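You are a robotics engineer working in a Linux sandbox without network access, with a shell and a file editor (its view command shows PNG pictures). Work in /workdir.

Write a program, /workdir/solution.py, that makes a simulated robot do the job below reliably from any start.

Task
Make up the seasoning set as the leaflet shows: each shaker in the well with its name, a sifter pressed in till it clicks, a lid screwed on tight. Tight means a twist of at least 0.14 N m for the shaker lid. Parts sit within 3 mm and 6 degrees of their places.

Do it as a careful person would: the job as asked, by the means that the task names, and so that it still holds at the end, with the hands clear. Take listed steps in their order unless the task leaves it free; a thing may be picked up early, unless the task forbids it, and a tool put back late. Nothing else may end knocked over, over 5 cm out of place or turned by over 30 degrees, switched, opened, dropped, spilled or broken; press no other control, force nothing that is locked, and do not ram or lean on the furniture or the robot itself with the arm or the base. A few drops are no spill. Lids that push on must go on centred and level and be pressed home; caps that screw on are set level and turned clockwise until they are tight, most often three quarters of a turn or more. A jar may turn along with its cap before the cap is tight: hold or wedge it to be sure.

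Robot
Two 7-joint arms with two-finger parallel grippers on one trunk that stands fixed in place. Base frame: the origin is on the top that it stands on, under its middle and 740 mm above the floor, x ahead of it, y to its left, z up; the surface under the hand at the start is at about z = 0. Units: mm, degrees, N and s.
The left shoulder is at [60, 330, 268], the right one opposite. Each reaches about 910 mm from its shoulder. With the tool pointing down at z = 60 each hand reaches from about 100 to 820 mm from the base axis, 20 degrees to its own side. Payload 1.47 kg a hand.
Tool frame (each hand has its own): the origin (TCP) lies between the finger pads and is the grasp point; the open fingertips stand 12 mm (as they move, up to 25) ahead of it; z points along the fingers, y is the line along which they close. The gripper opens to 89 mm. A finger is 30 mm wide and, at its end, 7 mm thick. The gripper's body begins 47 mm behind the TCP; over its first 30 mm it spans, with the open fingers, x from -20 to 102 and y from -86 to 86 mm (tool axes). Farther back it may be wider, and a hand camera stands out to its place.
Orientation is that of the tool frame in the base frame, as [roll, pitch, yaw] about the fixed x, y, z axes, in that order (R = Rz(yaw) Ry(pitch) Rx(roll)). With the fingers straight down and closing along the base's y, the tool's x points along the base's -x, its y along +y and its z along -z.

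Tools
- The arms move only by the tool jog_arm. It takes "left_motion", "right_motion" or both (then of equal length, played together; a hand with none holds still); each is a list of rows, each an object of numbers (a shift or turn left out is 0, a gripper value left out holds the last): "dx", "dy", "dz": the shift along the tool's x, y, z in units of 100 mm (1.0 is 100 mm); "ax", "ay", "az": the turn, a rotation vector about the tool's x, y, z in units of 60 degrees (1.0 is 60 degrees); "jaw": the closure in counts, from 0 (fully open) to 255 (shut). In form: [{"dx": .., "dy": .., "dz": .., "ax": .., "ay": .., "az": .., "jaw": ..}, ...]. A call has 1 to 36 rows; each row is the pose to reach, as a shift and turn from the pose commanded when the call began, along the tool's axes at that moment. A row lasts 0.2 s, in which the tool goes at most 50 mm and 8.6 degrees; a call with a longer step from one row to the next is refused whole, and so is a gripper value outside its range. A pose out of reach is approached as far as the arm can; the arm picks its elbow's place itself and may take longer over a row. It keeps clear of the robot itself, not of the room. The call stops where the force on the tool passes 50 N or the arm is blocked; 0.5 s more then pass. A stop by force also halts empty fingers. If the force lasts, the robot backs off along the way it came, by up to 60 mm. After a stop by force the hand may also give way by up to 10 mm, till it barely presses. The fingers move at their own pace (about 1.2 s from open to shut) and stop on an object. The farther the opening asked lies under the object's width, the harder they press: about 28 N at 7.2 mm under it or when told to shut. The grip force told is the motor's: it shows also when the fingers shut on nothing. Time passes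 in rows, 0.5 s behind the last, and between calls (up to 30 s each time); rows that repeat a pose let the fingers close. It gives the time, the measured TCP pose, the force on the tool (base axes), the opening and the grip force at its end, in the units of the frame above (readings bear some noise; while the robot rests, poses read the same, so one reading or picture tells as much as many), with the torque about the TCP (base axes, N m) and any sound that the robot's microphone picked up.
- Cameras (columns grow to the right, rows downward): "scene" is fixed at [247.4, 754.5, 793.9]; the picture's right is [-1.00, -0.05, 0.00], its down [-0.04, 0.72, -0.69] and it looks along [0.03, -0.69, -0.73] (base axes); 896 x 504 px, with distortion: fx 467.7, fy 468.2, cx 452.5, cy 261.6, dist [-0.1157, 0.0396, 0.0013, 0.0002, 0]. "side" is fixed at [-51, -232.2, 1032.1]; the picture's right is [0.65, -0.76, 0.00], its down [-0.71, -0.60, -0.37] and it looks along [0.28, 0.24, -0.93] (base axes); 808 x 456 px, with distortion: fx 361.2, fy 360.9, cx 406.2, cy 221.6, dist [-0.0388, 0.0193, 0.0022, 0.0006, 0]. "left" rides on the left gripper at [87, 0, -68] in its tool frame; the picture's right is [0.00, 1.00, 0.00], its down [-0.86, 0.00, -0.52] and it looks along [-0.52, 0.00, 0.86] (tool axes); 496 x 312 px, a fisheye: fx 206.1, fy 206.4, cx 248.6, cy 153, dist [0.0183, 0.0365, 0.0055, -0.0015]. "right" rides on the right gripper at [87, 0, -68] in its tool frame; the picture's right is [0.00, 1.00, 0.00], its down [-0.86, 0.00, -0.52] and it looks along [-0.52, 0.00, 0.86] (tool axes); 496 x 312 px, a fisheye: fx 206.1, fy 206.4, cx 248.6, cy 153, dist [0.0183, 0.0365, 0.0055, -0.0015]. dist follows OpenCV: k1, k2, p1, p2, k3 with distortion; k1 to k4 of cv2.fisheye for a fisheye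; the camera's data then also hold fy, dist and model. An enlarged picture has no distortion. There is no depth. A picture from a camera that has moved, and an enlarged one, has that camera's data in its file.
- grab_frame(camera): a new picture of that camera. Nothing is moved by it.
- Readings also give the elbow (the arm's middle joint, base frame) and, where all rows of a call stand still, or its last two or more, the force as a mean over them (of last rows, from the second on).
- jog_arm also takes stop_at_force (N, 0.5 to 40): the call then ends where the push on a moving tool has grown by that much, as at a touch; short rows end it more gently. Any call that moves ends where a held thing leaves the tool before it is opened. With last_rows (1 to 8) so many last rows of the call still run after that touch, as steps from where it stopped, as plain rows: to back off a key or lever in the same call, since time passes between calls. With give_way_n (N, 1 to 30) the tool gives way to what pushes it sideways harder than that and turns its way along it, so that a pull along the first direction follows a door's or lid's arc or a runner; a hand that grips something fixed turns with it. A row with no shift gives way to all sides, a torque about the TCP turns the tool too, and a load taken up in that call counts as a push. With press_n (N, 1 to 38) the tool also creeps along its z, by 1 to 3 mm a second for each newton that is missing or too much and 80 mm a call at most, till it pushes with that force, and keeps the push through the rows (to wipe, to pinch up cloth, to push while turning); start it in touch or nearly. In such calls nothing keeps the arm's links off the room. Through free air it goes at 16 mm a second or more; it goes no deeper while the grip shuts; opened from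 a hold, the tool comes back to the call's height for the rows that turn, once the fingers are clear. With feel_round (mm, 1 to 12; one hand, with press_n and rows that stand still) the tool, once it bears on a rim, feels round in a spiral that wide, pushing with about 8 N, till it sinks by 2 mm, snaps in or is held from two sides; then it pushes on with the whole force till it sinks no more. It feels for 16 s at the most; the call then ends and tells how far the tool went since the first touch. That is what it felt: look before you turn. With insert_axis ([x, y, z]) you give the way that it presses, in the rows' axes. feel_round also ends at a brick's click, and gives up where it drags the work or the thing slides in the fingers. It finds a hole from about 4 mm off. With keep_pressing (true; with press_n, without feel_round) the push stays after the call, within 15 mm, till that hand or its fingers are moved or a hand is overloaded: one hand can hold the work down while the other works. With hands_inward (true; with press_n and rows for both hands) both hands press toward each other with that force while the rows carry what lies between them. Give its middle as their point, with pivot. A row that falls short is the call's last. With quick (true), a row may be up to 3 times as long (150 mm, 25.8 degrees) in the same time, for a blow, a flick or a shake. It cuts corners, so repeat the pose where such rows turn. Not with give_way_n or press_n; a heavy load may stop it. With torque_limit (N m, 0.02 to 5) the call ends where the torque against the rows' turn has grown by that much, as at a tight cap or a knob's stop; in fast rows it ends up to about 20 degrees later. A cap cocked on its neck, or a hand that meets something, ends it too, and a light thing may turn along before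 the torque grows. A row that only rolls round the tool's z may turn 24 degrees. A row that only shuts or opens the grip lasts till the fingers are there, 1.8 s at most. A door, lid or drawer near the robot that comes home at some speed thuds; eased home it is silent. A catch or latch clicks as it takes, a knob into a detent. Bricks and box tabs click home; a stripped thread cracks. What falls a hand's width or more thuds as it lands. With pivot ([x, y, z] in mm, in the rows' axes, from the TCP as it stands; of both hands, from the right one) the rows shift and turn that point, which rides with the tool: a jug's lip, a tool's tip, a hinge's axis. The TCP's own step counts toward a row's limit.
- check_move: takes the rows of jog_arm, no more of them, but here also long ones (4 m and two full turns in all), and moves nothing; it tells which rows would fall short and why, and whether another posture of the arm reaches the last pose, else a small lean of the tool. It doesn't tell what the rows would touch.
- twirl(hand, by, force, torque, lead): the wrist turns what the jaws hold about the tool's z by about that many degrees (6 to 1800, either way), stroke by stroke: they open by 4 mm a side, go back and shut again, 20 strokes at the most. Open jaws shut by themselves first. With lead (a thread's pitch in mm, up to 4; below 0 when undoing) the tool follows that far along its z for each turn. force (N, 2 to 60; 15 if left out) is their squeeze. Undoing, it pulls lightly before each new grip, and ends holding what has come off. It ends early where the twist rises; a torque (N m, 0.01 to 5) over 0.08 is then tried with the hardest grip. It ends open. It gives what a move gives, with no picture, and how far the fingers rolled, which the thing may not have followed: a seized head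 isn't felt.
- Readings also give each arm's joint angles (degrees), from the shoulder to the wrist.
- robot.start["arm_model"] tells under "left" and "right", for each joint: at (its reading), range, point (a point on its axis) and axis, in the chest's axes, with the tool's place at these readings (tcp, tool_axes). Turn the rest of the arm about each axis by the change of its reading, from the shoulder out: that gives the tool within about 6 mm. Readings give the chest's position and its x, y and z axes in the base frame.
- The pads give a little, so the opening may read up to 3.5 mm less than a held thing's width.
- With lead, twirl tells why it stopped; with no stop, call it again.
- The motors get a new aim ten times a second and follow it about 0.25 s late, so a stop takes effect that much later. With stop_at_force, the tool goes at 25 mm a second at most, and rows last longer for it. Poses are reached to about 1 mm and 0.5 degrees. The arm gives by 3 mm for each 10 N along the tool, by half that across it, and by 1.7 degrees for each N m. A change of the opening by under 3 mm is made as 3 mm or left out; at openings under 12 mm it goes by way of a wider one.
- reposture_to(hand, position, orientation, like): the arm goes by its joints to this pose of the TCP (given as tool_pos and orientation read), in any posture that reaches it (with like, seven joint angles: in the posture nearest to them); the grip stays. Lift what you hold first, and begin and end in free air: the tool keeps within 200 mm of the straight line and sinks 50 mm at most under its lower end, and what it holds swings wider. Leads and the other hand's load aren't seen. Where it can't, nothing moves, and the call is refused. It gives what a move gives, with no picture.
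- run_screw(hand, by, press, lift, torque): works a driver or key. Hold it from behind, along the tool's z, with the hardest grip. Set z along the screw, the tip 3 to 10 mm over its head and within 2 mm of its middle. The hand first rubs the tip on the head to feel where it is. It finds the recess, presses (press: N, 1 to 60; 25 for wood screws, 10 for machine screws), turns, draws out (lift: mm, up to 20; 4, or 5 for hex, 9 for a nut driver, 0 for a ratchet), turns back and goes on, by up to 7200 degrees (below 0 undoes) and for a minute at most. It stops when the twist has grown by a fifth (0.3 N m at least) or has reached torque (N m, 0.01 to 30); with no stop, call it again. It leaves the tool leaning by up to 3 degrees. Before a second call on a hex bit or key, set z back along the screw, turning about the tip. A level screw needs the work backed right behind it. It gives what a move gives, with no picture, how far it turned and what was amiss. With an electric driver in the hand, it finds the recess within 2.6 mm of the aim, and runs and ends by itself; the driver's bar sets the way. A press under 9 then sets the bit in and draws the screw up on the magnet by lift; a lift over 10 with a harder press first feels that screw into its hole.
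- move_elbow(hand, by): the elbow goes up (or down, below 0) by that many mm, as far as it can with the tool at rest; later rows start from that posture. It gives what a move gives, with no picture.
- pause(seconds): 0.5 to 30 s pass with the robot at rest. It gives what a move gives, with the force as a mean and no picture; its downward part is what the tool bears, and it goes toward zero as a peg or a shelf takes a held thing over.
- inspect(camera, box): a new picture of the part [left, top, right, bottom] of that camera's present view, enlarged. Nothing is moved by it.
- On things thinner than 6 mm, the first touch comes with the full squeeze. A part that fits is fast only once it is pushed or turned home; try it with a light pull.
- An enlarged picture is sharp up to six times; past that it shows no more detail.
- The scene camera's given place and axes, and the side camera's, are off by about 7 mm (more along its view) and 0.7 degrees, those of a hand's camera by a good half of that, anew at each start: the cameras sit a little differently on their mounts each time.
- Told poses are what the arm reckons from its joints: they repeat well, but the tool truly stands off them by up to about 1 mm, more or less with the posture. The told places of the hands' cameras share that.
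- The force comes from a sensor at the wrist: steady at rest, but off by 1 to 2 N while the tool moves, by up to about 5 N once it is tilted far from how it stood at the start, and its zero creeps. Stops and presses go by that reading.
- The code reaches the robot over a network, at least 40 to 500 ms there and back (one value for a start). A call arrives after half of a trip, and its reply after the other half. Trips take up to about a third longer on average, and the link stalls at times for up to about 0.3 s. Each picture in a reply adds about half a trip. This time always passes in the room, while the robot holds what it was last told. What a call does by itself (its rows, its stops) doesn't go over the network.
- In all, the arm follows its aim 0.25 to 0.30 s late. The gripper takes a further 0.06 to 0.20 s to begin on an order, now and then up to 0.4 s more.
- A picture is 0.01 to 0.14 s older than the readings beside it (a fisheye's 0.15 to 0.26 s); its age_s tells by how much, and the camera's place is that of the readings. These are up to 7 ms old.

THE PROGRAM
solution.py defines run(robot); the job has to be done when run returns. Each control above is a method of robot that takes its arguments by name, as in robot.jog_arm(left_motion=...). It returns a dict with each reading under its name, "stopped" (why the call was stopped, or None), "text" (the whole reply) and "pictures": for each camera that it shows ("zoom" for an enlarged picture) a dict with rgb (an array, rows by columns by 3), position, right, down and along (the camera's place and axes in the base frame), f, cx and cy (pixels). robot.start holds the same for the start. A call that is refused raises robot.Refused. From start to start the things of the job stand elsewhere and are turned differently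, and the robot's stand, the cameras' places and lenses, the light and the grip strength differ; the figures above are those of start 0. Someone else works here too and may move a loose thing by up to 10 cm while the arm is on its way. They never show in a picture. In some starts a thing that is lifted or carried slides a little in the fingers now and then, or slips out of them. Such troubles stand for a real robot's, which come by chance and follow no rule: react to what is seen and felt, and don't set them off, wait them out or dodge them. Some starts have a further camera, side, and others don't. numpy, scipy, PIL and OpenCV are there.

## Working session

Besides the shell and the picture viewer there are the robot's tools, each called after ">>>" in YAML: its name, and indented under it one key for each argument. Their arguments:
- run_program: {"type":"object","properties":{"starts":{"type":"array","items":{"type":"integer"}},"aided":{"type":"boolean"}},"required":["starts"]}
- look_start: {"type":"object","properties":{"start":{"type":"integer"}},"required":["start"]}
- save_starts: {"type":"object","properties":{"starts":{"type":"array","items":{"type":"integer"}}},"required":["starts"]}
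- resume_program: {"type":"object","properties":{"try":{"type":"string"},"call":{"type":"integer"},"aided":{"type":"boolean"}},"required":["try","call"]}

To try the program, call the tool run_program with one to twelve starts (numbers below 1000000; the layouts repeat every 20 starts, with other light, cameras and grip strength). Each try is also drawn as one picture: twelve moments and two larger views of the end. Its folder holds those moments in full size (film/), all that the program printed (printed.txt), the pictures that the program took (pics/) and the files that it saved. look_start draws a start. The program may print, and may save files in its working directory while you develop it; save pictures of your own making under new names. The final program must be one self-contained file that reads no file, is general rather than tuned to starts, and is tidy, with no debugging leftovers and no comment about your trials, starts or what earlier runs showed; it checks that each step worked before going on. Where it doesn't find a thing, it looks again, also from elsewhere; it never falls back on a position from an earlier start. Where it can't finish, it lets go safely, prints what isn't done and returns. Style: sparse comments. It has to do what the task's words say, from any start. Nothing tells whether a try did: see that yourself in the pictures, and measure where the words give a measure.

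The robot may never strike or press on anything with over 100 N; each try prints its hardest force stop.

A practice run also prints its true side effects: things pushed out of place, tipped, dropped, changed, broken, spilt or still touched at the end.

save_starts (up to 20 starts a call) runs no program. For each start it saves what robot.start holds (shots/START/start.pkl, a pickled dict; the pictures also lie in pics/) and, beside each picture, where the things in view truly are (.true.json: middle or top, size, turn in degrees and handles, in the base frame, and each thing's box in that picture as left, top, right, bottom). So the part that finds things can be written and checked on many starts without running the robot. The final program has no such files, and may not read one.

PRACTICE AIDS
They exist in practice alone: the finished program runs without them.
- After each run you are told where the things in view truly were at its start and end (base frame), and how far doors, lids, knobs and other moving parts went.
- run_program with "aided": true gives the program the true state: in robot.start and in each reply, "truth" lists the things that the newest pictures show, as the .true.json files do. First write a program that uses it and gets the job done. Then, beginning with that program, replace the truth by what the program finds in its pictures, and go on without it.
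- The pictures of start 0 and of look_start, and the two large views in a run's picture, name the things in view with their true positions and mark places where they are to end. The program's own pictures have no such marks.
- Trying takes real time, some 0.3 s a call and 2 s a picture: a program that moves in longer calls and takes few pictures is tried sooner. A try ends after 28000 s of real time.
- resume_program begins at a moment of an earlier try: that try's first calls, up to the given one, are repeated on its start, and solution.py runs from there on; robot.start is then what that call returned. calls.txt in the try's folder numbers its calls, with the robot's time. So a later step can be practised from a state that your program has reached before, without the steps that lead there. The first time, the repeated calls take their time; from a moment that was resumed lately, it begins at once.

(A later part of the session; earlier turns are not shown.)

```bash
cd /workdir/dev; cat p0_geom.py p1_arm.py
```

```text
"""Makes up the seasoning set: shakers into their wells, sifters pressed in, lids screwed on."""
import functools
import heapq
import itertools
import re
from collections import namedtuple

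import cv2
import numpy as np
from scipy.spatial import cKDTree
from scipy.spatial.transform import Rotation

UP = np.array([0.0, 0.0, 1.0])
FLIP = np.diag([1.0, -1.0, -1.0])
SPICES = ('garlic', 'paprika', 'basil', 'pepper')

# Sizes in mm. A thing's frame has its origin in the middle and z along its axis.
SIZE = {'shaker': (42, 42, 72), 'sifter': (34, 34, 11), 'lid': (42, 42, 20), 'neck': (34, 34, 0), 'block': (304, 96, 30),
        'leaflet': (420, 4, 297), 'lid board': (220, 220, 10), 'shaker board': (190, 190, 10)}
ROUND = ('sifter', 'lid', 'post')
WELL_X, WELL_Y, WELL_WIDTH, WELL_FLOOR = (-112.5, -37.5, 37.5, 112.5), 12.0, 44.0, 10.0
BOARD_TOP = 10.0
LEAFLET_LEAN = 27.0
NECK_WIDTH, NECK_HEIGHT, NECK_TOP = 34.0, 14.0, WELL_FLOOR + 72
SIFTER_TOP = NECK_TOP + 4
LID_TOP = NECK_TOP + 8
THREAD_PITCH, LID_TORQUE = 4.0, 0.25

CAMERA_AT = np.array([87.0, 0.0, -68.0])
CAMERA_AXES = np.array([[0, 1, 0], [-0.8557, 0, -0.5175], [-0.5175, 0, 0.8557]])
OPEN, AJAR = 89.0, 54.0
CLEARANCE = 16.0
TRIES = 4  # with one grip


class Trouble(Exception):
    """A step did not work out."""


class Cornered(Trouble):
    """An arm has no free way to a pose."""


class Shifted(Trouble):
    """A held thing is no longer held as it was."""


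class Slipped(Shifted):
    """A held thing has left the fingers."""

    def __init__(self, part):
        super().__init__(f'the {part.name} has slipped out of the fingers')
        self.part = part


# ---------------------------------------------------------------- geometry

def rv(degrees):
    return Rotation.from_rotvec(degrees, degrees=True).as_matrix()


def rotvec(R):
    return Rotation.from_matrix(R).as_rotvec(degrees=True)


def ry(a):
    c, s = np.cos(a), np.sin(a)
    o = np.zeros_like(c)
    return np.stack([c, o, s, o, o + 1, o, -s, o, c], -1).reshape(np.shape(c) + (3, 3))


def rz(a):
    c, s = np.cos(a), np.sin(a)
    o = np.zeros_like(c)
    return np.stack([c, -s, o, s, c, o, o, o, o + 1], -1).reshape(np.shape(c) + (3, 3))


def yawed(degrees):
    return rz(np.radians(degrees))


def wrap(angle, period=360):
    return (angle + period / 2) % period - period / 2


def unit(v):
    return v / (np.linalg.norm(v, axis=-1, keepdims=True) + 1e-12)


def bearing(v):
    return np.degrees(np.arctan2(v[1], v[0]))


def at_height(p, z):
    return np.array([p[0], p[1], z], float)


def lean_of(axis):
    """The rotation vector that takes the vertical to an axis."""
    across = np.cross(UP, axis)
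    return unit(across) * np.degrees(np.arctan2(np.linalg.norm(across), axis[2]))


def facing(heading, pitch=0.0):
    """Fingers down, the camera's side toward heading; pitch swings the fingers to that side."""
    return yawed(heading) @ FLIP @ ry(np.radians(pitch))


def heading_and_lean(R):
    lean = lean_of(-R[:, 2])
    return bearing(rv(-lean) @ R[:, 0]), lean


def lattice(low, high, step):
    """Points on the faces of a box."""
    ticks = [np.linspace(a, b, int(np.ceil(abs(b - a) / step)) + 1) for a, b in zip(low, high)]
    points = np.stack(np.meshgrid(*ticks, indexing='ij'), -1).reshape(-1, 3)
    return points[(np.isclose(points, low) | np.isclose(points, high)).any(1)]


class Thing:
    def __init__(self, kind, p, R=np.eye(3), size=None, name=None):
        self.kind, self.name = kind, name or kind
        self.p, self.R = np.array(p, float), np.array(R, float)
        self.half = np.array(SIZE[kind] if size is None else size, float) / 2
        self.score = self.match = 0.0

    def moved(self, p, R=None):
        return Thing(self.kind, p, self.R if R is None else R, 2 * self.half, self.name)

    def place(self, points):
        return np.asarray(points, float) @ self.R.T + self.p

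    def outline(self, margin=0.0, step=14):
        """Points on the thing's surface, or a margin outside it."""
        points = lattice(-self.half - margin, self.half + margin, step)
        if self.kind in ROUND:
            points[:, :2] = unit(points[:, :2]) * np.abs(points[:, :2]).max(1, keepdims=True)
        return self.place(points)

    @property
    def tilt(self):
        return np.degrees(np.arccos(np.clip(self.R[2, 2], -1, 1)))

    @property
    def yaw(self):
        return bearing(self.R[:, 0])

    def distance(self, points):
        """Signed distance of points from the thing."""
        local = (points - self.p) @ self.R
        if self.kind in ROUND:
            return box_distance(np.stack([np.hypot(local[..., 0], local[..., 1]), local[..., 2]], -1), self.half[1:])
        return box_distance(local, self.half)

    def hides(self, points, eye):
        """Whether the thing's box lies between the eye and each point."""
        start, way = (eye - self.p) @ self.R, (points - eye) @ self.R
        way = np.where(np.abs(way) < 1e-6, 1e-6, way)
        a, b = (-self.half - start) / way, (self.half - start) / way
        enter, leave = np.minimum(a, b).max(-1), np.maximum(a, b).min(-1)
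        return (enter < leave) & (enter < 0.99) & (leave > 0)


TABLE = Thing('table', (300, 0, -50), size=(3000, 3000, 100))


def box_distance(local, half):
    out = np.abs(local) - half
    return np.linalg.norm(np.maximum(out, 0), axis=-1) + np.minimum(out.max(-1), 0)


def tip_reach(width):
    """How far the fingertips stand ahead of the TCP: the fingers swing on 55 mm links."""
    return np.sqrt(55 ** 2 - (width / 2 - 9) ** 2) - 30


def finger_boxes(width):
    y, z = width / 2, tip_reach(width)
    boxes = [((-15, y, z - 9), (15, y + 7, z)), ((-15, y, z - 42), (15, y + 13.5, z - 9)),
             ((-15, y, z - 58), (15, y + 22, z - 42)), ((-15, y, z - 90), (15, y + 43, z - 58))]
    return boxes + [((a[0], -b[1], a[2]), (b[0], -a[1], b[2])) for a, b in boxes]


HAND_BODY = np.vstack([lattice(*box, 22) for box in (
    ((-22, -52, -77), (22, 52, -47)), ((-42, -55, -150), (42, 55, -77)), ((-68, -25, -170), (-42, 25, -95)),
    ((66, -20, -92), (104, 20, -47)), ((42, -10, -125), (66, 10, -75)), ((-48, -48, -290), (48, 48, -150)))])


@functools.lru_cache(64)
def hand_points(width):
    return np.vstack([HAND_BODY] + [lattice(*box, 8 if box[1][2] > 0 else 16) for box in finger_boxes(width)])


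def gap(points, obstacles):
    """The least distance of some points from a list of things."""
    low, high = points.min(0), points.max(0)
    near = [t for t in obstacles if (np.maximum(low - t.p, t.p - high) < np.abs(t.R) @ t.half + 40).all()]
    return min([40.0] + [t.distance(points).min() for t in near])


# ---------------------------------------------------------------- arms

class Chain:
    """Closed-form kinematics of one arm, from the model that the robot tells."""

    def __init__(self, model, chest):
        points = np.array(model['point'] + [model['tcp']], float)
        axes = np.array(model['axis'], float)
        for j, angle in enumerate(model['at']):
            back = rv(-angle * axes[j] / np.linalg.norm(axes[j]))
            points[j + 1:] = (points[j + 1:] - points[j]) @ back.T + points[j]
            axes[j + 1:] = axes[j + 1:] @ back.T
        self.sign = np.sign(axes[:, 1] + axes[:, 2])
        self.limits = np.array(model['range'], float)
        self.shoulder = points[0] + chest
        self.upper, self.fore, self.hand = np.diff(points[[0, 3, 5, 7]], axis=0) * [1, 0, 1]

    def postures(self, p, R):
        """All postures (degrees) that reach a pose, with three points at the elbow and three more along the forearm."""
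        q7 = np.radians(np.arange(-174.0, 175, 2))
        R6 = R @ np.diag([-1.0, -1, 1]) @ rz(-q7)
        reach = p - R6 @ self.hand - self.shoulder
        a, b = np.linalg.norm(self.upper), np.linalg.norm(self.fore)
        with np.errstate(invalid='ignore'):
            bend = np.arccos(((reach ** 2).sum(1) - a * a - b * b) / (2 * a * b))
            q4 = bend + np.arctan2(*self.upper[::2]) - np.arctan2(*self.fore[::2])
            v = ry(-q4) @ self.upper + self.fore
            u = np.einsum('nji,nj->ni', R6, reach)
            q5 = np.arcsin(-u[:, 1] / v[:, 0])
        q4, q7, u, v, R6 = (np.concatenate([x, x]) for x in (q4, q7, u, v, R6))
        q5 = np.r_[q5, np.pi - q5]
        q6 = np.arctan2(v[:, 0] * np.cos(q5), v[:, 2]) - np.arctan2(u[:, 0], u[:, 2])
        R4 = R6 @ ry(-q6) @ rz(-q5)
        R3 = R4 @ ry(-q4)
        q1 = np.arctan2(R3[:, 1, 2], R3[:, 0, 2])
        q2 = np.arccos(np.clip(R3[:, 2, 2], -1, 1))
        q3 = np.arctan2(R3[:, 2, 1], -R3[:, 2, 0])
        q = np.degrees(np.c_[q1, q2, q3, q4, q5, q6, q7])
        q = np.r_[q, q * [1, -1, 1, 1, 1, 1, 1] + [180, 0, 180, 0, 0, 0, 0]] * self.sign
        q[:, [0, 2, 4, 5]] = wrap(q[:, [0, 2, 4, 5]])
        elbow = self.shoulder + R3 @ self.upper
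        forearm = [elbow + R4 @ (self.fore * (1, 1, share)) for share in (0, 0.5, 0.75, 1)]
        outline = np.stack([elbow, elbow - R3[:, :, 0] * self.upper[0], *forearm], 1)
        outline = np.r_[outline, outline]
        ok = ((q > self.limits[:, 0]) & (q < self.limits[:, 1])).all(1)
        return q[ok], outline[ok]

    def rated(self, p, R):
        """Postures for a pose and their costs: elbow and wrist bent, joints off their ends, links clear of wall, pole and shoulder."""
        q, outline = self.postures(p, R)
        margin = np.minimum(q - self.limits[:, 0], self.limits[:, 1] - q)
        margin[:, 3] = 2 * np.minimum(q[:, 3] - 30, margin[:, 3])
        margin[:, 5] = np.minimum(q[:, 5] - 3, margin[:, 5])
        sideways = np.abs((outline[:, 0] - self.shoulder) @ unit(np.cross(UP, p - self.shoulder)))
        outward = -outline[:, :3, 1].min(1) - 330
        hand = np.broadcast_to(p - np.outer((60, 130, 200), R[:, 2]), (len(q), 3, 3))
        links = (np.concatenate([outline[:, 3:], hand], 1) - self.shoulder) @ yawed(self.sign[0] * q[:, 0])
        room = np.minimum(np.linalg.norm(np.abs(links) - (0, 70, 0), axis=2).min(1) - 124,
                          np.linalg.norm(outline[:, :, :2], axis=2).min(1) - 75)
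        cost = ((np.clip(30 - margin, 0, None) ** 2).sum(1) / 100 + (sideways / 130) ** 2 + (q[:, 2] / 120) ** 2
                + (q[:, 4] / 80) ** 2 + (np.clip(outward - 45, 0, None) / 15) ** 2 + (np.clip(20 - room, 0, None) / 10) ** 2)
        ok = (outline[:, 0, 2] > 290) & (outward < 85) & (room > 0) & (margin.min(1) > 4) & (np.abs(q[:, 4]) < 120)
        return q[ok], cost[ok]

    def strain(self, *poses):
        """How hard it is for the arm to go through some poses that lie close together."""
        q, spent = self.rated(*poses[0])
        for pose in poses[1:]:
            q, spent, _ = self.step(q, spent, *pose)
        crossing = max(-poses[0][0][1] * np.sign(self.shoulder[1]) - 130, 0) / 25
        return min(spent, default=np.inf) / len(poses) + crossing

    def easiest(self, p, R):
        q, cost = self.rated(p, R)
        return q[cost.argmin()]

    def roll(self, q):
        """How far the hand is rolled clockwise from having its camera outward."""
        return self.sign[6] * q[6]

    def step(self, before, spent, p, R):
        """The postures for a pose that can follow some others, their costs so far, and which one each follows best."""
        q, cost = self.rated(p, R) if len(before) else (before, spent)
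        if not len(q):
            return q, cost, None
        change = q[:, None] - before
        total = spent + (change ** 2) @ [0.3, 1, 0.3, 1, 1, 1, 0.2] / 40 ** 2 + ((change[..., 0] + change[..., 2]) / 40) ** 2
        slope = np.sin(np.radians(np.maximum(np.abs(q[:, None, 1]), np.abs(before[:, 1]))))
        swing = np.abs(change[..., [0, 2]]).max(-1) * slope
        total[(swing > 35) | (np.abs(change[..., [1, 3, 4, 5]]).max(-1) > 60)] = np.inf
        ok = np.isfinite(total).any(1)
        return q[ok], (cost + total.min(1))[ok], total.argmin(1)[ok]

    def follow(self, poses, start, square):
        """The cheapest run of postures through some poses, and its cost.

        With square, it ends with the shoulder's bulges pointing sideways, out of the other arm's way."""
        layers = [(np.array([start]), np.zeros(1), None)]
        for pose in poses:
            layers.append(self.step(*layers[-1][:2], *pose))
        q, spent, _ = layers[-1]
        if not len(q):
            return None, np.inf
        spent = spent + square * (q[:, 0] / 10) ** 2
        index, run = spent.argmin(), []
        for q, _, came in layers[:0:-1]:
            run.append(q[index])
            index = came[index]
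        return run[::-1], spent.min()


class Arm:
    def __init__(self, robot, side, readings):
        self.robot, self.side, self.readings = robot, side, readings
        self.chain = Chain(robot.start['arm_model'][side], np.array(robot.start['chest position']))
        self.lens = robot.start['pictures'][side]
        self.mount = np.zeros(6)
        self.load = None  # the held thing, in the tool's frame
        self.gripped = 0.0  # the opening at which it was taken
        self.faults = 0  # tries that have failed with this grip
        self.trail = []  # the poses and postures by which it has come
        self.heard = ''

    @property
    def p(self):
        return np.array(self.readings[self.side + '_tool_pos'], float)

    @property
    def R(self):
        return Rotation.from_euler('xyz', self.readings[self.side + '_orientation'], degrees=True).as_matrix()

    @property
    def joints(self):
        return np.array(self.readings[self.side + '_joint angles'], float)

    @property
    def width(self):
        return self.readings[self.side + '_gripper_width']

    @property
    def held(self):
        return self.load.moved(self.p + self.R @ self.load.p, self.R @ self.load.R)

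    def call(self, control, **arguments):
        try:
            reply = getattr(self.robot, control)(**arguments)
        except self.robot.Refused as refusal:
            raise Trouble(f'{control} was refused: {refusal}')
        self.readings.update(reply)
        self.heard += ' '.join(re.findall('heard:.*', reply['text']))
        if self.load is None:
            return reply
        if 'left the tool' in (reply['stopped'] or ''):
            self.rest()
        if self.width < 0.65 * self.gripped:
            lost, self.load = self.held, None
            raise Slipped(lost)
        if self.load.kind == 'shaker' and self.width < NECK_WIDTH + 4 < self.gripped:
            self.load.p -= 32 * self.load.R[:, 2]
            self.gripped, self.faults = self.width, TRIES
            raise Shifted(f'the {self.load.name} hangs by its neck')
        return reply

    def jog(self, rows, **options):
        return self.call('jog_arm', **{self.side + '_motion': rows}, **options)

    def line(self, p, R, step, **options):
        shift, turn = self.R.T @ (p - self.p), rotvec(self.R.T @ R)
        count = int(np.clip(np.ceil(max(np.linalg.norm(shift) / step, np.linalg.norm(turn) / 6)), 1, 36))
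        whole = np.r_[shift / 100, turn / 60]
        return self.jog([dict(zip(('dx', 'dy', 'dz', 'ax', 'ay', 'az'), (whole * (i + 1) / count).tolist()))
                         for i in range(count)], **options)

    def glide(self, p, R=None):
        """A straight move through free air."""
        R = self.R if R is None else R
        for _ in range(2):
            stopped = self.line(p, R, 14)['stopped']
            if stopped:
                raise Trouble(stopped)
            if np.linalg.norm(self.p - p) < 4:
                return
        raise Trouble(f'the {self.side} arm fell short')

    def feel(self, p, force, step=2.0):
        """A slow straight move that ends at a touch; tells whether it did."""
        return bool(self.line(p, self.R, step, stop_at_force=force)['stopped'])

    def settle(self, p, R, slack=0.25):
        """Works off the last millimetre."""
        for k in range(10):
            miss, turn = p - self.p, rotvec(R @ self.R.T)
            if max(np.linalg.norm(miss * (1, 1, 0.3)), 0.6 * np.linalg.norm(turn)) < slack + 0.06 * k:
                break
            self.line(self.p + 0.6 * miss, rv(0.6 * turn) @ self.R, 5)

    def grip(self, width):
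        self.jog([{'jaw': float(np.clip(255 * (1 - width / OPEN), 0, 255))}])

    def release(self):
        self.load = None
        self.grip(self.width + 11)

    def rest(self):
        self.call('pause', seconds=0.5)

    def shape(self):
        return np.vstack([hand_points(self.width)] + ([] if self.load is None else [self.load.outline()]))

    def route(self, p, R, height, ease, haste, arc):
        """Poses from here to a goal: up, across at a height, down.

        The way across may ease in to a handy reach, do its turning early or late, and arc round the shoulder."""
        shoulder = self.chain.shoulder[:2]
        (a0, lean0), (a1, lean1) = heading_and_lean(self.R), heading_and_lean(R)
        out0, out1 = self.p[:2] - shoulder, p[:2] - shoulder
        if ease:
            out0, out1 = (unit(out) * np.clip(np.linalg.norm(out), 280, 600) for out in (out0, out1))
        b0, b1 = bearing(out0), bearing(out1)
        guess0, guess1 = b0 - self.chain.roll(self.joints), b1 - self.chain.roll(self.chain.easiest(p, R))
        a0, a1 = guess0 + wrap(a0 - guess0), guess1 + wrap(a1 - guess1)
        z0, z1 = max(height, self.p[2]), max(height, p[2])
        turns = max(abs(a1 - a0) / 100, np.linalg.norm(lean1 - lean0) / 20) * (1 + abs(haste))
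        count = int(np.ceil(max(np.linalg.norm(out1 - out0) / 130, abs(b1 - b0) / 25, turns, abs(z1 - z0) / 130, 1)))
        raised = at_height(shoulder + out0, z0)
        poses = [(raised, self.R)] if np.linalg.norm(raised - self.p) > 3 else []
        for t in np.arange(1, count + 1) / count:
            out, turned_by = out0 + t * (out1 - out0), np.clip(t + haste * min(t, 1 - t), 0, 1)
            if arc:
                radius = (1 - t) * np.linalg.norm(out0) + t * np.linalg.norm(out1)
                out = yawed(b0 + t * (b1 - b0))[:2, 0] * radius
            poses.append((at_height(shoulder + out, z0 + t * (z1 - z0)),
                          rv(lean0 + turned_by * (lean1 - lean0)) @ facing(a0 + turned_by * (a1 - a0))))
        return poses + [(p, R)] * int(np.linalg.norm(poses[-1][0] - p) > 1)

    def clears(self, poses, obstacles):
        """Whether a route keeps its distance; near its ends it only has to come no closer than they are."""
        shape, poses = self.shape(), [(self.p, self.R)] + poses
        ends = [(p, min(gap(shape @ R.T + p, obstacles) - 1, CLEARANCE)) for p, R in (poses[0], poses[-1])]
        for (p0, R0), (p1, R1) in zip(poses, poses[1:]):
            turn = rotvec(R0.T @ R1)
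            for t in np.arange(1, 7) / 6:
                p = p0 + t * (p1 - p0)
                needed = min(least + np.linalg.norm((p - end)[:2]) / 5 for end, least in ends)
                if gap(shape @ (R0 @ rv(t * turn)).T + p, obstacles) < min(needed, CLEARANCE):
                    return False
        return True

    def travel(self, p, R, obstacles, onward=(), square=False):
        """Goes to a pose through free air, arriving in a posture that suits the poses to follow."""
        p = np.array(p, float)
        if self.chain.strain((p, R), *onward) == np.inf:
            raise Trouble(f'the {self.side} arm cannot reach {p.round()}')
        lowest, ways = min(self.p[2], p[2]), []
        for height in [lowest] + [z for z in (110, 140, 175, 220, 270, 330) if z > lowest + 10]:
            for haste, ease, arc in itertools.product((0, 1, -1), (False, True), (True, False)):
                if (haste or ease) and ways:
                    break
                poses = self.route(p, R, height, ease, haste, arc)
                if self.clears(poses, obstacles):
                    run, cost = self.chain.follow(poses + list(onward), self.joints, square)
                    ways += [] if run is None else [(cost / len(run) + height / 30, poses, run)]
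            if any(way[0] < height / 30 + 2.5 for way in ways):
                break
        if not ways:
            raise Cornered(f'the {self.side} arm finds no way to {p.round()}')
        self.trail.append((self.p, self.R, self.joints))
        for pose, q in zip(*min(ways, key=lambda way: way[0])[1:]):
            self.swing(*pose, q)
            self.trail.append((*pose, q))
        self.rest()

    def swing(self, p, R, q):
        angles = Rotation.from_matrix(R).as_euler('xyz', degrees=True)
        stopped = self.call('reposture_to', hand=self.side, position=p.tolist(), orientation=angles.tolist(), like=q.tolist())['stopped']
        if stopped:
            self.rest()
            raise Trouble(stopped)

    def retrace(self, obstacles):
        """Goes one step back along the way it came."""
        p, R, q = self.trail.pop()
        if gap(self.shape() @ R.T + p, obstacles) < 3 or not self.clears([(p, R)], obstacles):
            raise Trouble(f'the {self.side} arm cannot go back')
        self.swing(p, R, q)
        self.rest()

    def picture(self, points):
        """An enlarged picture that takes in some points."""
        rays = (points - self.p - self.R @ CAMERA_AT) @ self.R @ CAMERA_AXES.T
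        angle = np.arctan2(np.hypot(rays[:, 0], rays[:, 1]), rays[:, 2])[:, None]
        bent = angle * np.polyval([*self.lens['dist'][::-1], 1], angle ** 2)
        pixels = (self.lens['cx'], self.lens['cy']) + self.lens['f'] * bent * unit(rays[:, :2])
        box = np.clip(np.r_[pixels.min(0), pixels.max(0)], 0, np.tile(self.lens['rgb'].shape[1::-1], 2))
        if min(box[2:] - box[:2]) < 15:
            raise Trouble(f'the place is out of the {self.side} camera\'s view')
        return self.zoom(box)

    def zoom(self, box):
        reply = self.call('inspect', camera=self.side, box=[int(v) for v in box])
        return View(reply['pictures']['zoom'], self, self.width)
```

```bash
cd /workdir/dev; cat p5_plan.py
```

```text
# ---------------------------------------------------------------- choosing poses

Grasp = namedtuple('Grasp', 'arm load width opening final')
Rest = namedtuple('Rest', 'released tilt fall')

# Where the pads meet a thing: its width there, height over its middle, offset along the tool's x, depth behind the fingertips.
PLUG_WIDTH = 26.6
STRAIGHT_CONTACT = {'shaker': (42, 10, 0, 12), 'sifter': (34, 3.5, 0, 4), 'lid': (42, 2.5, 0, 7.5)}
OTHER_CONTACTS = {'shaker': [(42, height, 0, depth) for height in (10, 0) for depth in (12, 7)],
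                  'sifter': [(34, 3.5, x, 3.3) for x in (0, 8, -8)] + [(PLUG_WIDTH, -2, x, 2) for x in (0, 13.5, -13.5)],
                  'lid': [(42, height, x, 6) for height in (3, -3) for x in (0, 8, -8)]}
ENDWISE_DEPTHS = {'shaker': (12, 7), 'sifter': (), 'lid': (-3,)}
APPROACH, LIFT, STEEPEST = 65.0, 45.0, 61.0
STROKE = 170  # how far the hand swings round as it tightens a lid
ENTRY = {'shaker': 20.0, 'sifter': 7.0, 'lid': 16.0}  # how far over its seat a part first meets what takes it

# The tilts at which a thing can lie, with how far off them and how high it may be let go, and the cost of going on from there.
LEEWAY = {'shaker': {0: 3, 90: 15}, 'sifter': {0: 81, 180: 20}, 'lid': {0: 25, 90: 10, 180: 20}}
FALL = {'shaker': 0.5, 'sifter': 14, 'lid': 3}
REGRASP = {0: 18, 90: 65, 180: 115}


def post(x, y, radius, low, high):
    return Thing('post', (x, y, (low + high) / 2), size=(2 * radius, 2 * radius, high - low))


def cheapest(options, more):
    """Yields (cost, option) by rising cost; options come with a first cost, and more adds the rest when needed."""
    heap = [(cost, k, False, option) for k, (cost, option) in enumerate(options)]
    heapq.heapify(heap)
    while heap and heap[0][0] < np.inf:
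        cost, k, whole, option = heapq.heappop(heap)
        if whole:
            yield cost, option
        else:
            heapq.heappush(heap, (cost + more(*option), k, True, option))


def squeeze(room, least, ample):
    """The cost of passing near something."""
    return np.inf if room < least else 8 * max((ample - room) / (ample - least), 0) ** 2


def holding(thing, load):
    """The tool's pose when it holds a thing that way."""
    R = thing.R @ load.R.T
    return thing.p - R @ load.p, R


def slant(R):
    return np.degrees(np.arccos(np.clip(-R[2, 2], -1, 1)))


def rests(load, width):
    """Ways to let go of a held thing on the table, each with its cost."""
    def lowest(points):
        return (points @ turns[:, 2].T).min(0)

    pitches = np.arange(-60, 68, 2.5)
    turns = facing(0, pitches)
    bottom = lowest(load.outline(step=7))
    fall = np.maximum(bottom - np.minimum(lowest(HAND_BODY) - 6, lowest(hand_points(width)) - 0.5), 0)
    tilts = np.degrees(np.arccos(np.clip(turns[:, 2] @ load.R[:, 2], -1, 1)))
    for tilt, leeway in LEEWAY[load.kind].items():
        off = np.abs(tilts - tilt)
        cost = np.where((off <= leeway) & (fall <= FALL[load.kind]), off / 3 + fall + (pitches / 30) ** 2, np.inf)
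        k = cost.argmin()
        if cost[k] < np.inf:
            height = turns[k, 2] @ load.p - bottom[k] + fall[k]
            yield REGRASP[tilt] + cost[k], Rest(load.moved(height * UP, turns[k] @ load.R), tilt, fall[k])


def toppled(rest):
    """The thing, once it has come to lie."""
    thing = rest.released
    lean = lean_of(thing.R[:, 2])
    lying = thing.moved(thing.p, rv(rest.tilt * unit(lean) - lean) @ thing.R)
    lying.p[2] += thing.outline()[:, 2].min() - rest.fall - lying.outline()[:, 2].min()
    return lying


@functools.cache
def loads(kind):
    """The ways to hold a thing: the cost of what has to follow, its pose in the tool's frame, and its width there."""
    def between_pads(R, width, height, aside, depth):
        return Thing(kind, (aside, 0, tip_reach(width) - depth) - height * R[:, 2], R), width

    others = [between_pads(ry(np.radians(swing)) @ FLIP, *contact)
              for swing in (*range(-170, 181, 10), -125, 145) for contact in OTHER_CONTACTS[kind]]
    others += [between_pads(rv([roll, 0, 0]), SIZE[kind][2], 0, 0, depth) for roll in (90, -90) for depth in ENDWISE_DEPTHS[kind]]
    found = [(0, *between_pads(FLIP, *STRAIGHT_CONTACT[kind]))]
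    for load, width in others:
        flange = Thing('post', load.place([0, 0, 3.5]), load.R, (34, 34, 4))
        cost = min((cost for cost, _ in rests(load, width)), default=np.inf)
        if cost < np.inf and (width != PLUG_WIDTH or gap(hand_points(width), [flange]) > 0.5):
            found.append((cost + 3 + (load.p[2] - tip_reach(width)) / 4 + abs(load.p[0]) / 8, load, width))
    return [(cost, load.moved(load.p, load.R @ yawed(roll)), width)
            for cost, load, width in found for roll in range(0, 360, 15 if kind in ROUND else 90)]


def grasps(thing, around, supports, onward, dislike, limit):
    """Ways to take a thing, the best first; for each arm, around holds its obstacles and onward its cost at the well."""
    def more(arm, load, width, opening, _):
        p, R = holding(thing, load)
        cost = squeeze(gap(hand_points(width) @ R.T + p, supports), 1.5, 4.5) + squeeze(gap(HAND_BODY @ R.T + p, supports), 4, 12)
        if cost == np.inf:
            return cost
        hand = hand_points(opening) @ R.T
        for point in (p, p - 0.5 * APPROACH * R[:, 2], p - APPROACH * R[:, 2], p + LIFT * UP):
            room = gap(hand + point, around[arm])
            if room < -2:
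                return np.inf
            cost += squeeze(room, 2.5, 12) / 2 if room > 2.5 else 150 - 10 * room  # a graze is the last resort
        return cost + arm.chain.strain((p - APPROACH * R[:, 2], R), (p, R), (p + LIFT * UP, R)) + dislike(arm, p, R)

    options = []
    for arm, (cost, load, width) in itertools.product(around, loads(thing.kind)):
        lean, final = slant(thing.R @ load.R.T), not cost and onward[arm] < REGRASP[0]
        first = (onward[arm] if final else cost or REGRASP[0]) + (lean / 25) ** 2
        if lean < STEEPEST and first < limit:
            options += [(first + extra, Grasp(arm, load, width, min(width + play, OPEN), final)) for play, extra in ((20, 0), (9, 3))]
    return cheapest(options, more)


def approaches(arm, load, width, seat, obstacles, dislike):
    """Ways to bring a held part to its seat, the best first: a pose beside the seat, one over it and one in it."""
    def more(*run):
        (beside, R), _, (home, _) = run
        cost = 3 * squeeze(gap(shape @ R.T + beside, obstacles), 10, 22) + dislike(home, R) / 4
        cost += squeeze(min(gap(HAND_BODY @ R.T + home + rise * UP, obstacles) for rise in (0, LIFT)), 8, 25)
        cost += arm.chain.strain(*run) if cost < np.inf else 0
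        if load.kind == 'lid' and cost < np.inf:
            swept = HAND_BODY @ (rz(np.radians(np.arange(0, -STROKE, -15))) @ R).transpose(0, 2, 1) + home
            cost += squeeze(gap(swept.reshape(-1, 3), obstacles), 5, 20)
            cost += max(arm.chain.roll(arm.chain.easiest(home, R)) - 15, 0) / 4
        return cost

    shape, options = np.vstack([hand_points(width), load.outline()]), []
    step, rises = (15, [25]) if load.kind in ROUND else (90, [25, 75])
    for turn, rise in itertools.product(range(0, 360, step), rises):
        p, R = holding(seat.moved(seat.p, yawed(turn) @ seat.R), load)
        over = p + (ENTRY[load.kind] + rise) * UP
        options.append((6 * (R[:, 0] @ seat.R[:, 0]) ** 2 + rise / 25, ((over - 50 * R[:, 0], R), (over, R), (p + 6 * UP, R))))
    return cheapest(options, more)


def viewpoints(arm, target, distance, obstacles, wish):
    """Poses from which the hand's camera looks at a thing; wish rates a heading."""
    def more(p, R):
        cost = arm.chain.strain((p, R))
        if cost < np.inf:
            hidden = np.any([t.hides(points, p + R @ CAMERA_AT) for t in obstacles if t.kind != 'post'], 0)
            cost += squeeze(gap(hand @ R.T + p, obstacles), CLEARANCE + 2, 35) + 20 * hidden.mean()
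        return cost

    hand, points, options = hand_points(max(arm.width, AJAR)), target.outline(step=25), []
    points = points[points[:, 2] >= target.p[2]]
    for heading, pitch, further in itertools.product(range(-180, 180, 15), (0, -20, 20), (0, 50, 110)):
        R = facing(heading, pitch)
        p = target.p - R @ (CAMERA_AT + (distance + further) * CAMERA_AXES[2])
        edge_on = (1 - abs(target.R[:, 2] @ R @ CAMERA_AXES[2])) * (target.kind in ROUND)
        options.append((wish(heading) + abs(pitch) / 5 + further / 20 + 20 * edge_on ** 2, (p, R)))
    return cheapest(options, more)


def resting_places(arm, taker, boards, obstacles):
    """Where and how the held thing can be put down for an arm to take it again: upright if the grip allows it."""
    def more(thing, *_):
        p, R = holding(thing, arm.load)
        ends = (p + LIFT * UP, p, p - APPROACH * R[:, 2])
        cost = squeeze(gap(HAND_BODY @ R.T + p, [TABLE, *boards]), 5, 14)
        cost += sum(squeeze(gap(hand @ R.T + point, obstacles), 12, 30) for point in ends)
        return cost if cost == np.inf else cost + arm.chain.strain(*[(point, R) for point in ends])

    hand, spots = hand_points(arm.width + 11), grid((170, -330), (440, 560), 15)
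    edge = np.min([box_distance(((spots - b.p[:2]) @ b.R[:2, :2]), b.half[:2]) for b in boards] + [np.full(len(spots), 99)], 0)
    spots = np.c_[spots, floor_under(spots, boards)]
    room = np.min([t.distance(spots + 20 * UP) for t in obstacles], 0)
    cost = np.linalg.norm(spots[:, :2] - arm.p[:2], axis=1) / 80 + (np.clip(90 - room, 0, None) / 15) ** 2
    for each in {arm, taker}:
        cost += np.clip(np.abs(np.linalg.norm((spots - each.chain.shoulder)[:, :2], axis=1) - 430) - 130, 0, None) / 8
    options = []
    for first, (thing, tilt, fall) in rests(arm.load, arm.width):
        reach = np.abs(thing.outline()[:, :2]).max() + 14 + fall
        fits = np.flatnonzero((np.abs(edge) > reach) & (room > reach + 10))
        ranks = np.unique((len(fits) * np.linspace(0, 0.95, 50) ** 3).astype(int))[:len(fits)]
        options += [(first + cost[k], Rest(thing.moved(spots[k] + thing.p, yawed(yaw) @ thing.R), tilt, fall))
                    for k in fits[np.argsort(cost[fits])[ranks]] for yaw in range(0, 360, 30)]
    return cheapest(options, more)
```

```bash
cd /workdir/dev; sed -n 1,300p p6_job.py
```

```text
# ---------------------------------------------------------------- the job

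KINDS = ('shaker', 'sifter', 'lid')
SEAT = {'shaker': NECK_TOP - 36, 'sifter': SIFTER_TOP - 5.5, 'lid': LID_TOP - 10}  # heights of the middle, when home
PROUD = {'shaker': 3.5, 'sifter': 4.0, 'lid': 10.0}  # how far over its seat it may stand when it is let go
REST = {'left': ((330, 560, 300), 30), 'right': ((440, -300, 300), 20)}

# The survey: the camera's place and heading, with the hand high over everything.
STATIONS = {'left': ((300, -30, -90), (460, 130, 0), (330, 130, 0), (300, 230, -90), (460, 430, 0), (300, 620, 90)),
            'right': ((300, -380, -90), (480, -200, 0), (330, -130, 0), (280, 50, 90))}
HALVES = ((90, 0, 270, 200), (226, 0, 406, 200))
SURVEY_HEIGHT = 295.0
AREAS = {'left': ((90, 110), (540, 680)), 'right': ((0, -440), (520, 170)), 'all': ((0, -440), (580, 700))}
POLE = [post(0, 0, 56, 0, 110), post(0, 0, 30, 110, 1000)]
ROOM = [Thing('wall', (300, -590, 500), size=(2000, 200, 1000)), Thing('corner', (620, -507, 130), yawed(45), (340, 300, 260))]
FAULTS = (Trouble, ArithmeticError, LookupError, ValueError)


def toward(wanted, latitude=8):
    return lambda heading: abs(wrap(heading - wanted)) / latitude


class Job:
    def __init__(self, robot):
        readings = dict(robot.start)
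        self.left, self.right = self.arms = [Arm(robot, side, readings) for side in ('left', 'right')]
        self.fixtures = POLE + ROOM + [post(*arm.chain.shoulder[:2], 66, 0, 340) for arm in self.arms]
        self.unseen = [Thing('unseen', (650, 150, 135), size=(560, 1400, 270)), Thing('unseen', (300, 150, 50), size=(700, 1400, 100))]
        self.block, self.boards, self.wells = None, [], {}
        self.stacks = {spice: [] for spice in SPICES}
        self.loose, self.doubts = [], []  # parts that lie about, and what may be such a part
        self.lost, self.swept, self.blanks = None, False, []
        self.active = self.left
        self.failures = []  # the tool's poses at which something came to nothing
        self.snags = {spice: [] for spice in SPICES}  # the arm of each failed try at a well
        self.setbacks = 0

    # ---- what is where

    def other(self, arm):
        return self.left if arm is self.right else self.right

    def seat(self, spice, kind):
        return Thing(kind, self.block.place([WELL_X[self.wells[spice]], WELL_Y, SEAT[kind] - self.block.half[2]]), self.block.R)

    def top_of(self, spice):
        """What is uppermost on a shaker in its well."""
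        top = self.seat(spice, self.stacks[spice][-1])
        return top if top.kind in ROUND else Thing('neck', at_height(top.p, NECK_TOP))

    def tops_beside(self, cap):
        """The tops of the shakers at whose foot a cap lies."""
        tops = [self.top_of(spice) for spice, stack in self.stacks.items() if stack and cap.kind in ROUND]
        return [top for top in tops if np.linalg.norm((top.p - cap.p)[:2]) < 50 and cap.p[2] < 60]

    def placed(self):
        return [self.seat(spice, kind) for spice, stack in self.stacks.items() for kind in stack]

    def obstacles(self, arm, but=None):
        other = self.other(arm)
        things = self.fixtures + self.unseen + self.loose
        things += [Thing('post', other.chain.shoulder, rv([90, 0, 0]), (120, 120, 250)), post(*REST[other.side][0][:2], 110, 270, 700)]
        things += [] if self.block is None else [self.block, *self.placed()]
        return [t for t in things if t is not but]

    def unknown(self, things):
        """Leaves out the things in whose place something is known to be."""
        known = self.obstacles(self.left)
        return [thing for thing in things if all(t.distance(thing.p) > (8 if t in self.loose else 0) for t in known)]

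    def lose(self, place, *likely):
        self.lost, self.doubts = place, list(likely)

    def waiting(self, kind):
        """The spices that are ready for a part of this kind."""
        return [spice for spice, stack in self.stacks.items() if len(stack) == KINDS.index(kind)]

    def seat_under(self, part, slack):
        """The spice whose free seat lies under a part, if any."""
        return next((spice for spice in self.waiting(part.kind)
                     if np.linalg.norm((part.p - self.seat(spice, part.kind).p)[:2]) < slack), None)

    def awaits_press(self, part):
        """The spice in whose neck a part lies, if it is a sifter that only has to be pressed."""
        return part.kind == 'sifter' and part.p[2] < SEAT['sifter'] + 4 and self.seat_under(part, 4)

    # ---- moving and looking

    def park(self, arm):
        (place, heading), obstacles = REST[arm.side], self.obstacles(arm) + self.boards + [TABLE]
        while np.linalg.norm(arm.p - place) > 10:
            try:
                return arm.travel(place, facing(heading), obstacles, square=True)
            except Cornered:
                arm.retrace(obstacles)

    def go(self, arm, p, R, onward=()):
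        self.park(self.other(arm))
        self.active = arm
        arm.travel(p, R, self.obstacles(arm) + self.boards + [TABLE], onward)

    def first_reached(self, options, reach):
        """Goes to the first of some options that the arm gets to; neighbours are alike, so ever more are left out."""
        reason = 'there is no pose for it'
        for k, (_, option) in zip(range(56), options):
            try:
                if k in (0, 1, 2, 3, 5, 8, 13, 21, 34, 55):
                    reach(*option)
                    return option
            except Shifted:
                raise
            except Trouble as trouble:
                reason = trouble
        self.park(self.active)
        raise Trouble(reason)

    def look(self, arm, target, distance, margin, wish):
        options = viewpoints(arm, target, distance, self.obstacles(arm, target) + [TABLE], wish)
        self.first_reached(options, lambda p, R: self.go(arm, p, R))
        if arm.load is None and arm.width < AJAR - 12:
            arm.grip(AJAR)
        return arm.picture(target.outline(margin))

    def look_round(self, arm, target, distance, margin):
        """Two pictures of a thing from different sides; after a setback they are taken from new ones."""
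        outward = bearing(target.p - arm.chain.shoulder) + (-45, 45, 0, -90, 90)[self.setbacks % 5]
        first = self.look(arm, target, distance, margin, toward(outward, 20))
        before = heading_and_lean(arm.R)[0]
        return [first, self.look(arm, target, distance, margin, lambda h: abs(abs(wrap(h - before)) - 90) / 8)]

    def sweep(self, arm):
        views, shift = [], yawed(137 * self.setbacks)[:, 0] * 30 * bool(self.setbacks)
        for x, y, heading in STATIONS[arm.side]:
            R = facing(heading)
            try:
                self.go(arm, at_height((x, y, 0) + shift - R @ CAMERA_AT, SURVEY_HEIGHT), R)
                views += [arm.zoom(box) for box in HALVES]
            except Trouble as trouble:
                print('left out a viewpoint:', trouble)
        return views

    def study_block(self, arm):
        """Learns how the hand's camera sits, from pictures of the block."""
        views = [self.look(arm, self.block, 345, 16, toward(heading))
                 for heading in ((90, 0, -90) if arm is self.left else (0, 90, 150))]
        heading = -110 if arm is self.left else 110
        for x in (-85, 85):
            end = Thing('end', self.block.place([x, 0, 15]), self.block.R, (130, 100, 2))
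            views.append(self.look(arm, end, 235, 16, toward(heading)))
            heading = heading_and_lean(arm.R)[0]
        self.block = calibrate(arm, views, self.block)
        if self.block.match < 0.5:
            raise Trouble('the block is not seen clearly')
        return views

    def find_layout(self):
        """Finds the block and learns how the cameras sit; gives the pictures of each arm's side."""
        left = self.sweep(self.left)
        self.block = find_large('block', left, (130, -50), (450, 320))
        views = self.study_block(self.left)
        self.wells = read_wells(self.block, views)
        right = self.sweep(self.right)
        self.study_block(self.right)
        return left, right

    def survey(self):
        left, right = self.find_layout()
        leaflet = find_large('leaflet', left, (380, -100), (720, 420))
        if leaflet.match < 0.15:
            raise Trouble('the leaflet is not found')
        behind = yawed(leaflet.yaw)
        self.unseen = [Thing('stand', leaflet.place([0, 100, 0]), leaflet.R, np.add(SIZE['leaflet'], (0, 200, 0))),
                       Thing('wall', leaflet.p + behind @ (0, 200, 0), behind, (2000, 200, 2000))]
        boards = [find_large('shaker board', left, (130, 230), (470, 620)), find_large('lid board', right, (130, -370), (470, 0))]
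        self.boards = [board for board in boards if board.score > 0.6]
        found = self.detect('shaker', left, AREAS['left'], 8) + self.detect('lid', right, AREAS['right'], 14)
        for kind in KINDS:
            self.loose += [t for t in found if t.kind == kind][:len(SPICES)]

    def detect(self, kind, views, area, count):
        """Shakers, or caps of both kinds, that are not yet known of; the likeliest first."""
        supports, solids = self.boards + [self.block], self.fixtures + self.placed() + self.loose
        places = grid(*area, 8 if kind == 'shaker' else 6)
        spots = np.c_[places, floor_under(places, supports) + 10]
        places = places[np.min([t.distance(spots) for t in self.obstacles(self.left)], 0) > 6]
        found = find_shakers(views, places, count, supports) if kind == 'shaker' else find_caps(views, places, count, supports, solids)
        for thing in found:
            thing.score -= 0.2 * sum(np.linalg.norm(thing.p - blank) < 25 for blank in self.blanks)
        return self.unknown(sorted(found, key=lambda thing: -thing.score))

    def best_placed(self, target, distance):
        """The arm that can look at a thing most freely."""
        def cost(arm):
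            options = viewpoints(arm, target, distance, self.obstacles(arm, target) + [TABLE], lambda heading: 0)
            return next(itertools.islice(options, 15, None), (np.inf,))[0] + (arm is not self.active)

        return min(self.arms, key=cost)

    def seek(self, kind):
        """Looks for a part round the place where it was lost, or else everywhere."""
        around, self.lost = self.lost, None
        self.swept = around is None
        if around is not None:
            area = Thing('area', at_height(around, 20), size=(260, 260, 2))
            arm, heading = self.best_placed(area, 340), self.block.yaw + 25 * (self.setbacks % 3 - 1)
            views = [self.look(arm, area, 340, 20, toward(heading + turn)) for turn in (0, 90, 180, 270)]
            self.doubts = self.detect(kind, views, (area.p[:2] - 175, area.p[:2] + 175), 14)[:3]
        else:
            views = self.sweep(self.left) + self.sweep(self.right)
            self.doubts = self.detect(kind, views, AREAS['all'], 30)[:4] + [self.on_seat(spice, kind) for spice in self.waiting(kind)]
            self.doubts += [cap for cap in self.in_gaps(kind) if len(self.tops_beside(cap)) == 2]

    def examine(self, arm, part):
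        """Finds a part's pose exactly, and reads a shaker's name."""
        self.doubts = [t for t in self.doubts if t is not part]
        views = self.look_round(arm or self.best_placed(part, 215), part, 215, 20)
        if part in self.loose:
            self.loose.remove(part)
            self.lose(part.p)
        supports, solids = self.boards + [self.block], self.placed() + self.loose
        if part.name == 'seat':
            supports, solids = [post(*part.p[:2], 60, -10, part.p[2] - part.half[2])], []
        if part.kind == 'shaker':
            found = find_shakers(views, grid(part.p[:2] - 16, part.p[:2] + 16, 8), 3, supports)
            found = distinct(found + [settle_shaker(Thing('shaker', part.p, part.R), views)], 0.55, 40)
        elif part.name == 'seat' and (level := see_level(part, views[0], 6)).match > 0.6:
            found = [Thing(part.kind, level.p, level.R)]
        else:
            guesses = [t for t in by_its_holes(views, part.p[2]) if part.kind == 'sifter' and part.distance(t.p) < 15]
            guesses += askew(part, views) if (part.kind, part.name) == ('lid', 'seat') else []
            found = [find_cap(views, grid(part.p[:2] - 18, part.p[:2] + 18, 3), supports, solids + self.fixtures, part, *guesses)]
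            found = [right_way_up(t, views) if t.kind == 'lid' else t for t in found if t.score > 0.7]
        found = [fit(t, views, (2, 2, 2, 4, 4, 4), (1.5, 1), solids) for t in found[:1]]
        if not found or found[0].match < 0.4 or any(t.distance(found[0].p) < 0 for t in self.placed() if t.kind == found[0].kind):
            self.blanks.append(part.p)
            raise Trouble(f'the {part.kind} is not where it was thought to be')
        thing = laid_flat(found[0], views)
        self.loose = [t for t in self.loose if t.distance(thing.p) > 0] + [thing]
        if thing.kind == 'shaker':
            spice = read_label(thing, views)
            if spice not in self.waiting('shaker'):
                self.failures.append((part.p, np.eye(3)))
                raise Trouble('a shaker\'s label is not readable')
            thing.name = spice
        return thing

    # ---- taking and putting down

    def destination(self, thing):
        if thing.name in SPICES:
            return thing.name
        return min(self.waiting(thing.kind), key=lambda spice: len(self.snags[spice]) // TRIES)

    def disfavour(self, p, R):
        return sum((4 + 8 * (np.linalg.norm(rotvec(R.T @ tried)) < 25)) * (np.linalg.norm(p - place) < 30)
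                   for place, tried in self.failures)

    def onward(self, thing):
        """How much worse than the other each arm would do at putting a part in its place."""
        def cost(arm):
            options = approaches(arm, load, width, self.seat(spice, thing.kind), self.obstacles(arm, thing), self.disfavour)
            return next(options, (999,))[0] + 3 * self.snags[spice].count(arm)

        spice, (_, load, width) = self.destination(thing), loads(thing.kind)[0]
        costs = {arm: cost(arm) for arm in self.arms}
        return {arm: costs[arm] - min(costs.values()) for arm in self.arms}

    def grasps(self, thing, onward, limit=np.inf):
        shakers = [t for t in self.placed() if t.kind == 'shaker' and not self.awaits_press(thing)]
        shunned = [Thing('body', t.p - NECK_HEIGHT * UP, t.R, 2 * t.half - (3, 3, 0)) for t in shakers]
        shunned += [post(*t.p[:2], NECK_WIDTH / 2, 0, NECK_TOP) for t in shakers]
        return grasps(thing, {arm: self.obstacles(arm, thing) for arm in self.arms}, self.boards + shunned + [TABLE], onward,
                      lambda arm, p, R: 1.5 * (arm is not self.active) + self.disfavour(p, R), limit)

    def fetch(self, kind, part, arm=None):
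        """Has a close look at a part and takes it."""
        def reach(arm, load, width, opening, _):
            p, R = holding(part, load)
            self.go(arm, p - APPROACH * R[:, 2], R, [(p, R), (p + LIFT * UP, R)])
            arm.grip(opening)

        part = self.examine(arm, part)
        if part.kind != kind:
            raise Trouble(f'what might have been a {kind} is a {part.kind}')
        if len(self.tops_beside(part)) == 2:
            self.loose.remove(part)
            self.lose(part.p)
            return self.fish(part)
        grasp = self.first_reached(self.grasps(part, self.onward(part)), reach)
        arm = grasp.arm
        view = arm.picture(part.outline(10))
        seen = search(part, [view], (1.5, 1.5, 0, 0, 0, 0), (3, 2, 1.5), count=100)
        self.loose.remove(part)
        seen = fit(seen, [view], (2, 2, 0.3, 0, 0, 0), (1.5, 1), self.loose)
        self.lose(part.p, part)
        if seen.match < (0.4 if kind in ROUND else 0.3):
            self.failures.append(holding(part, grasp.load))
            raise Trouble(f'the {part.name} has been moved')
        if spice := self.awaits_press(part) or self.awaits_press(seen):
            arm.heard = ''
```

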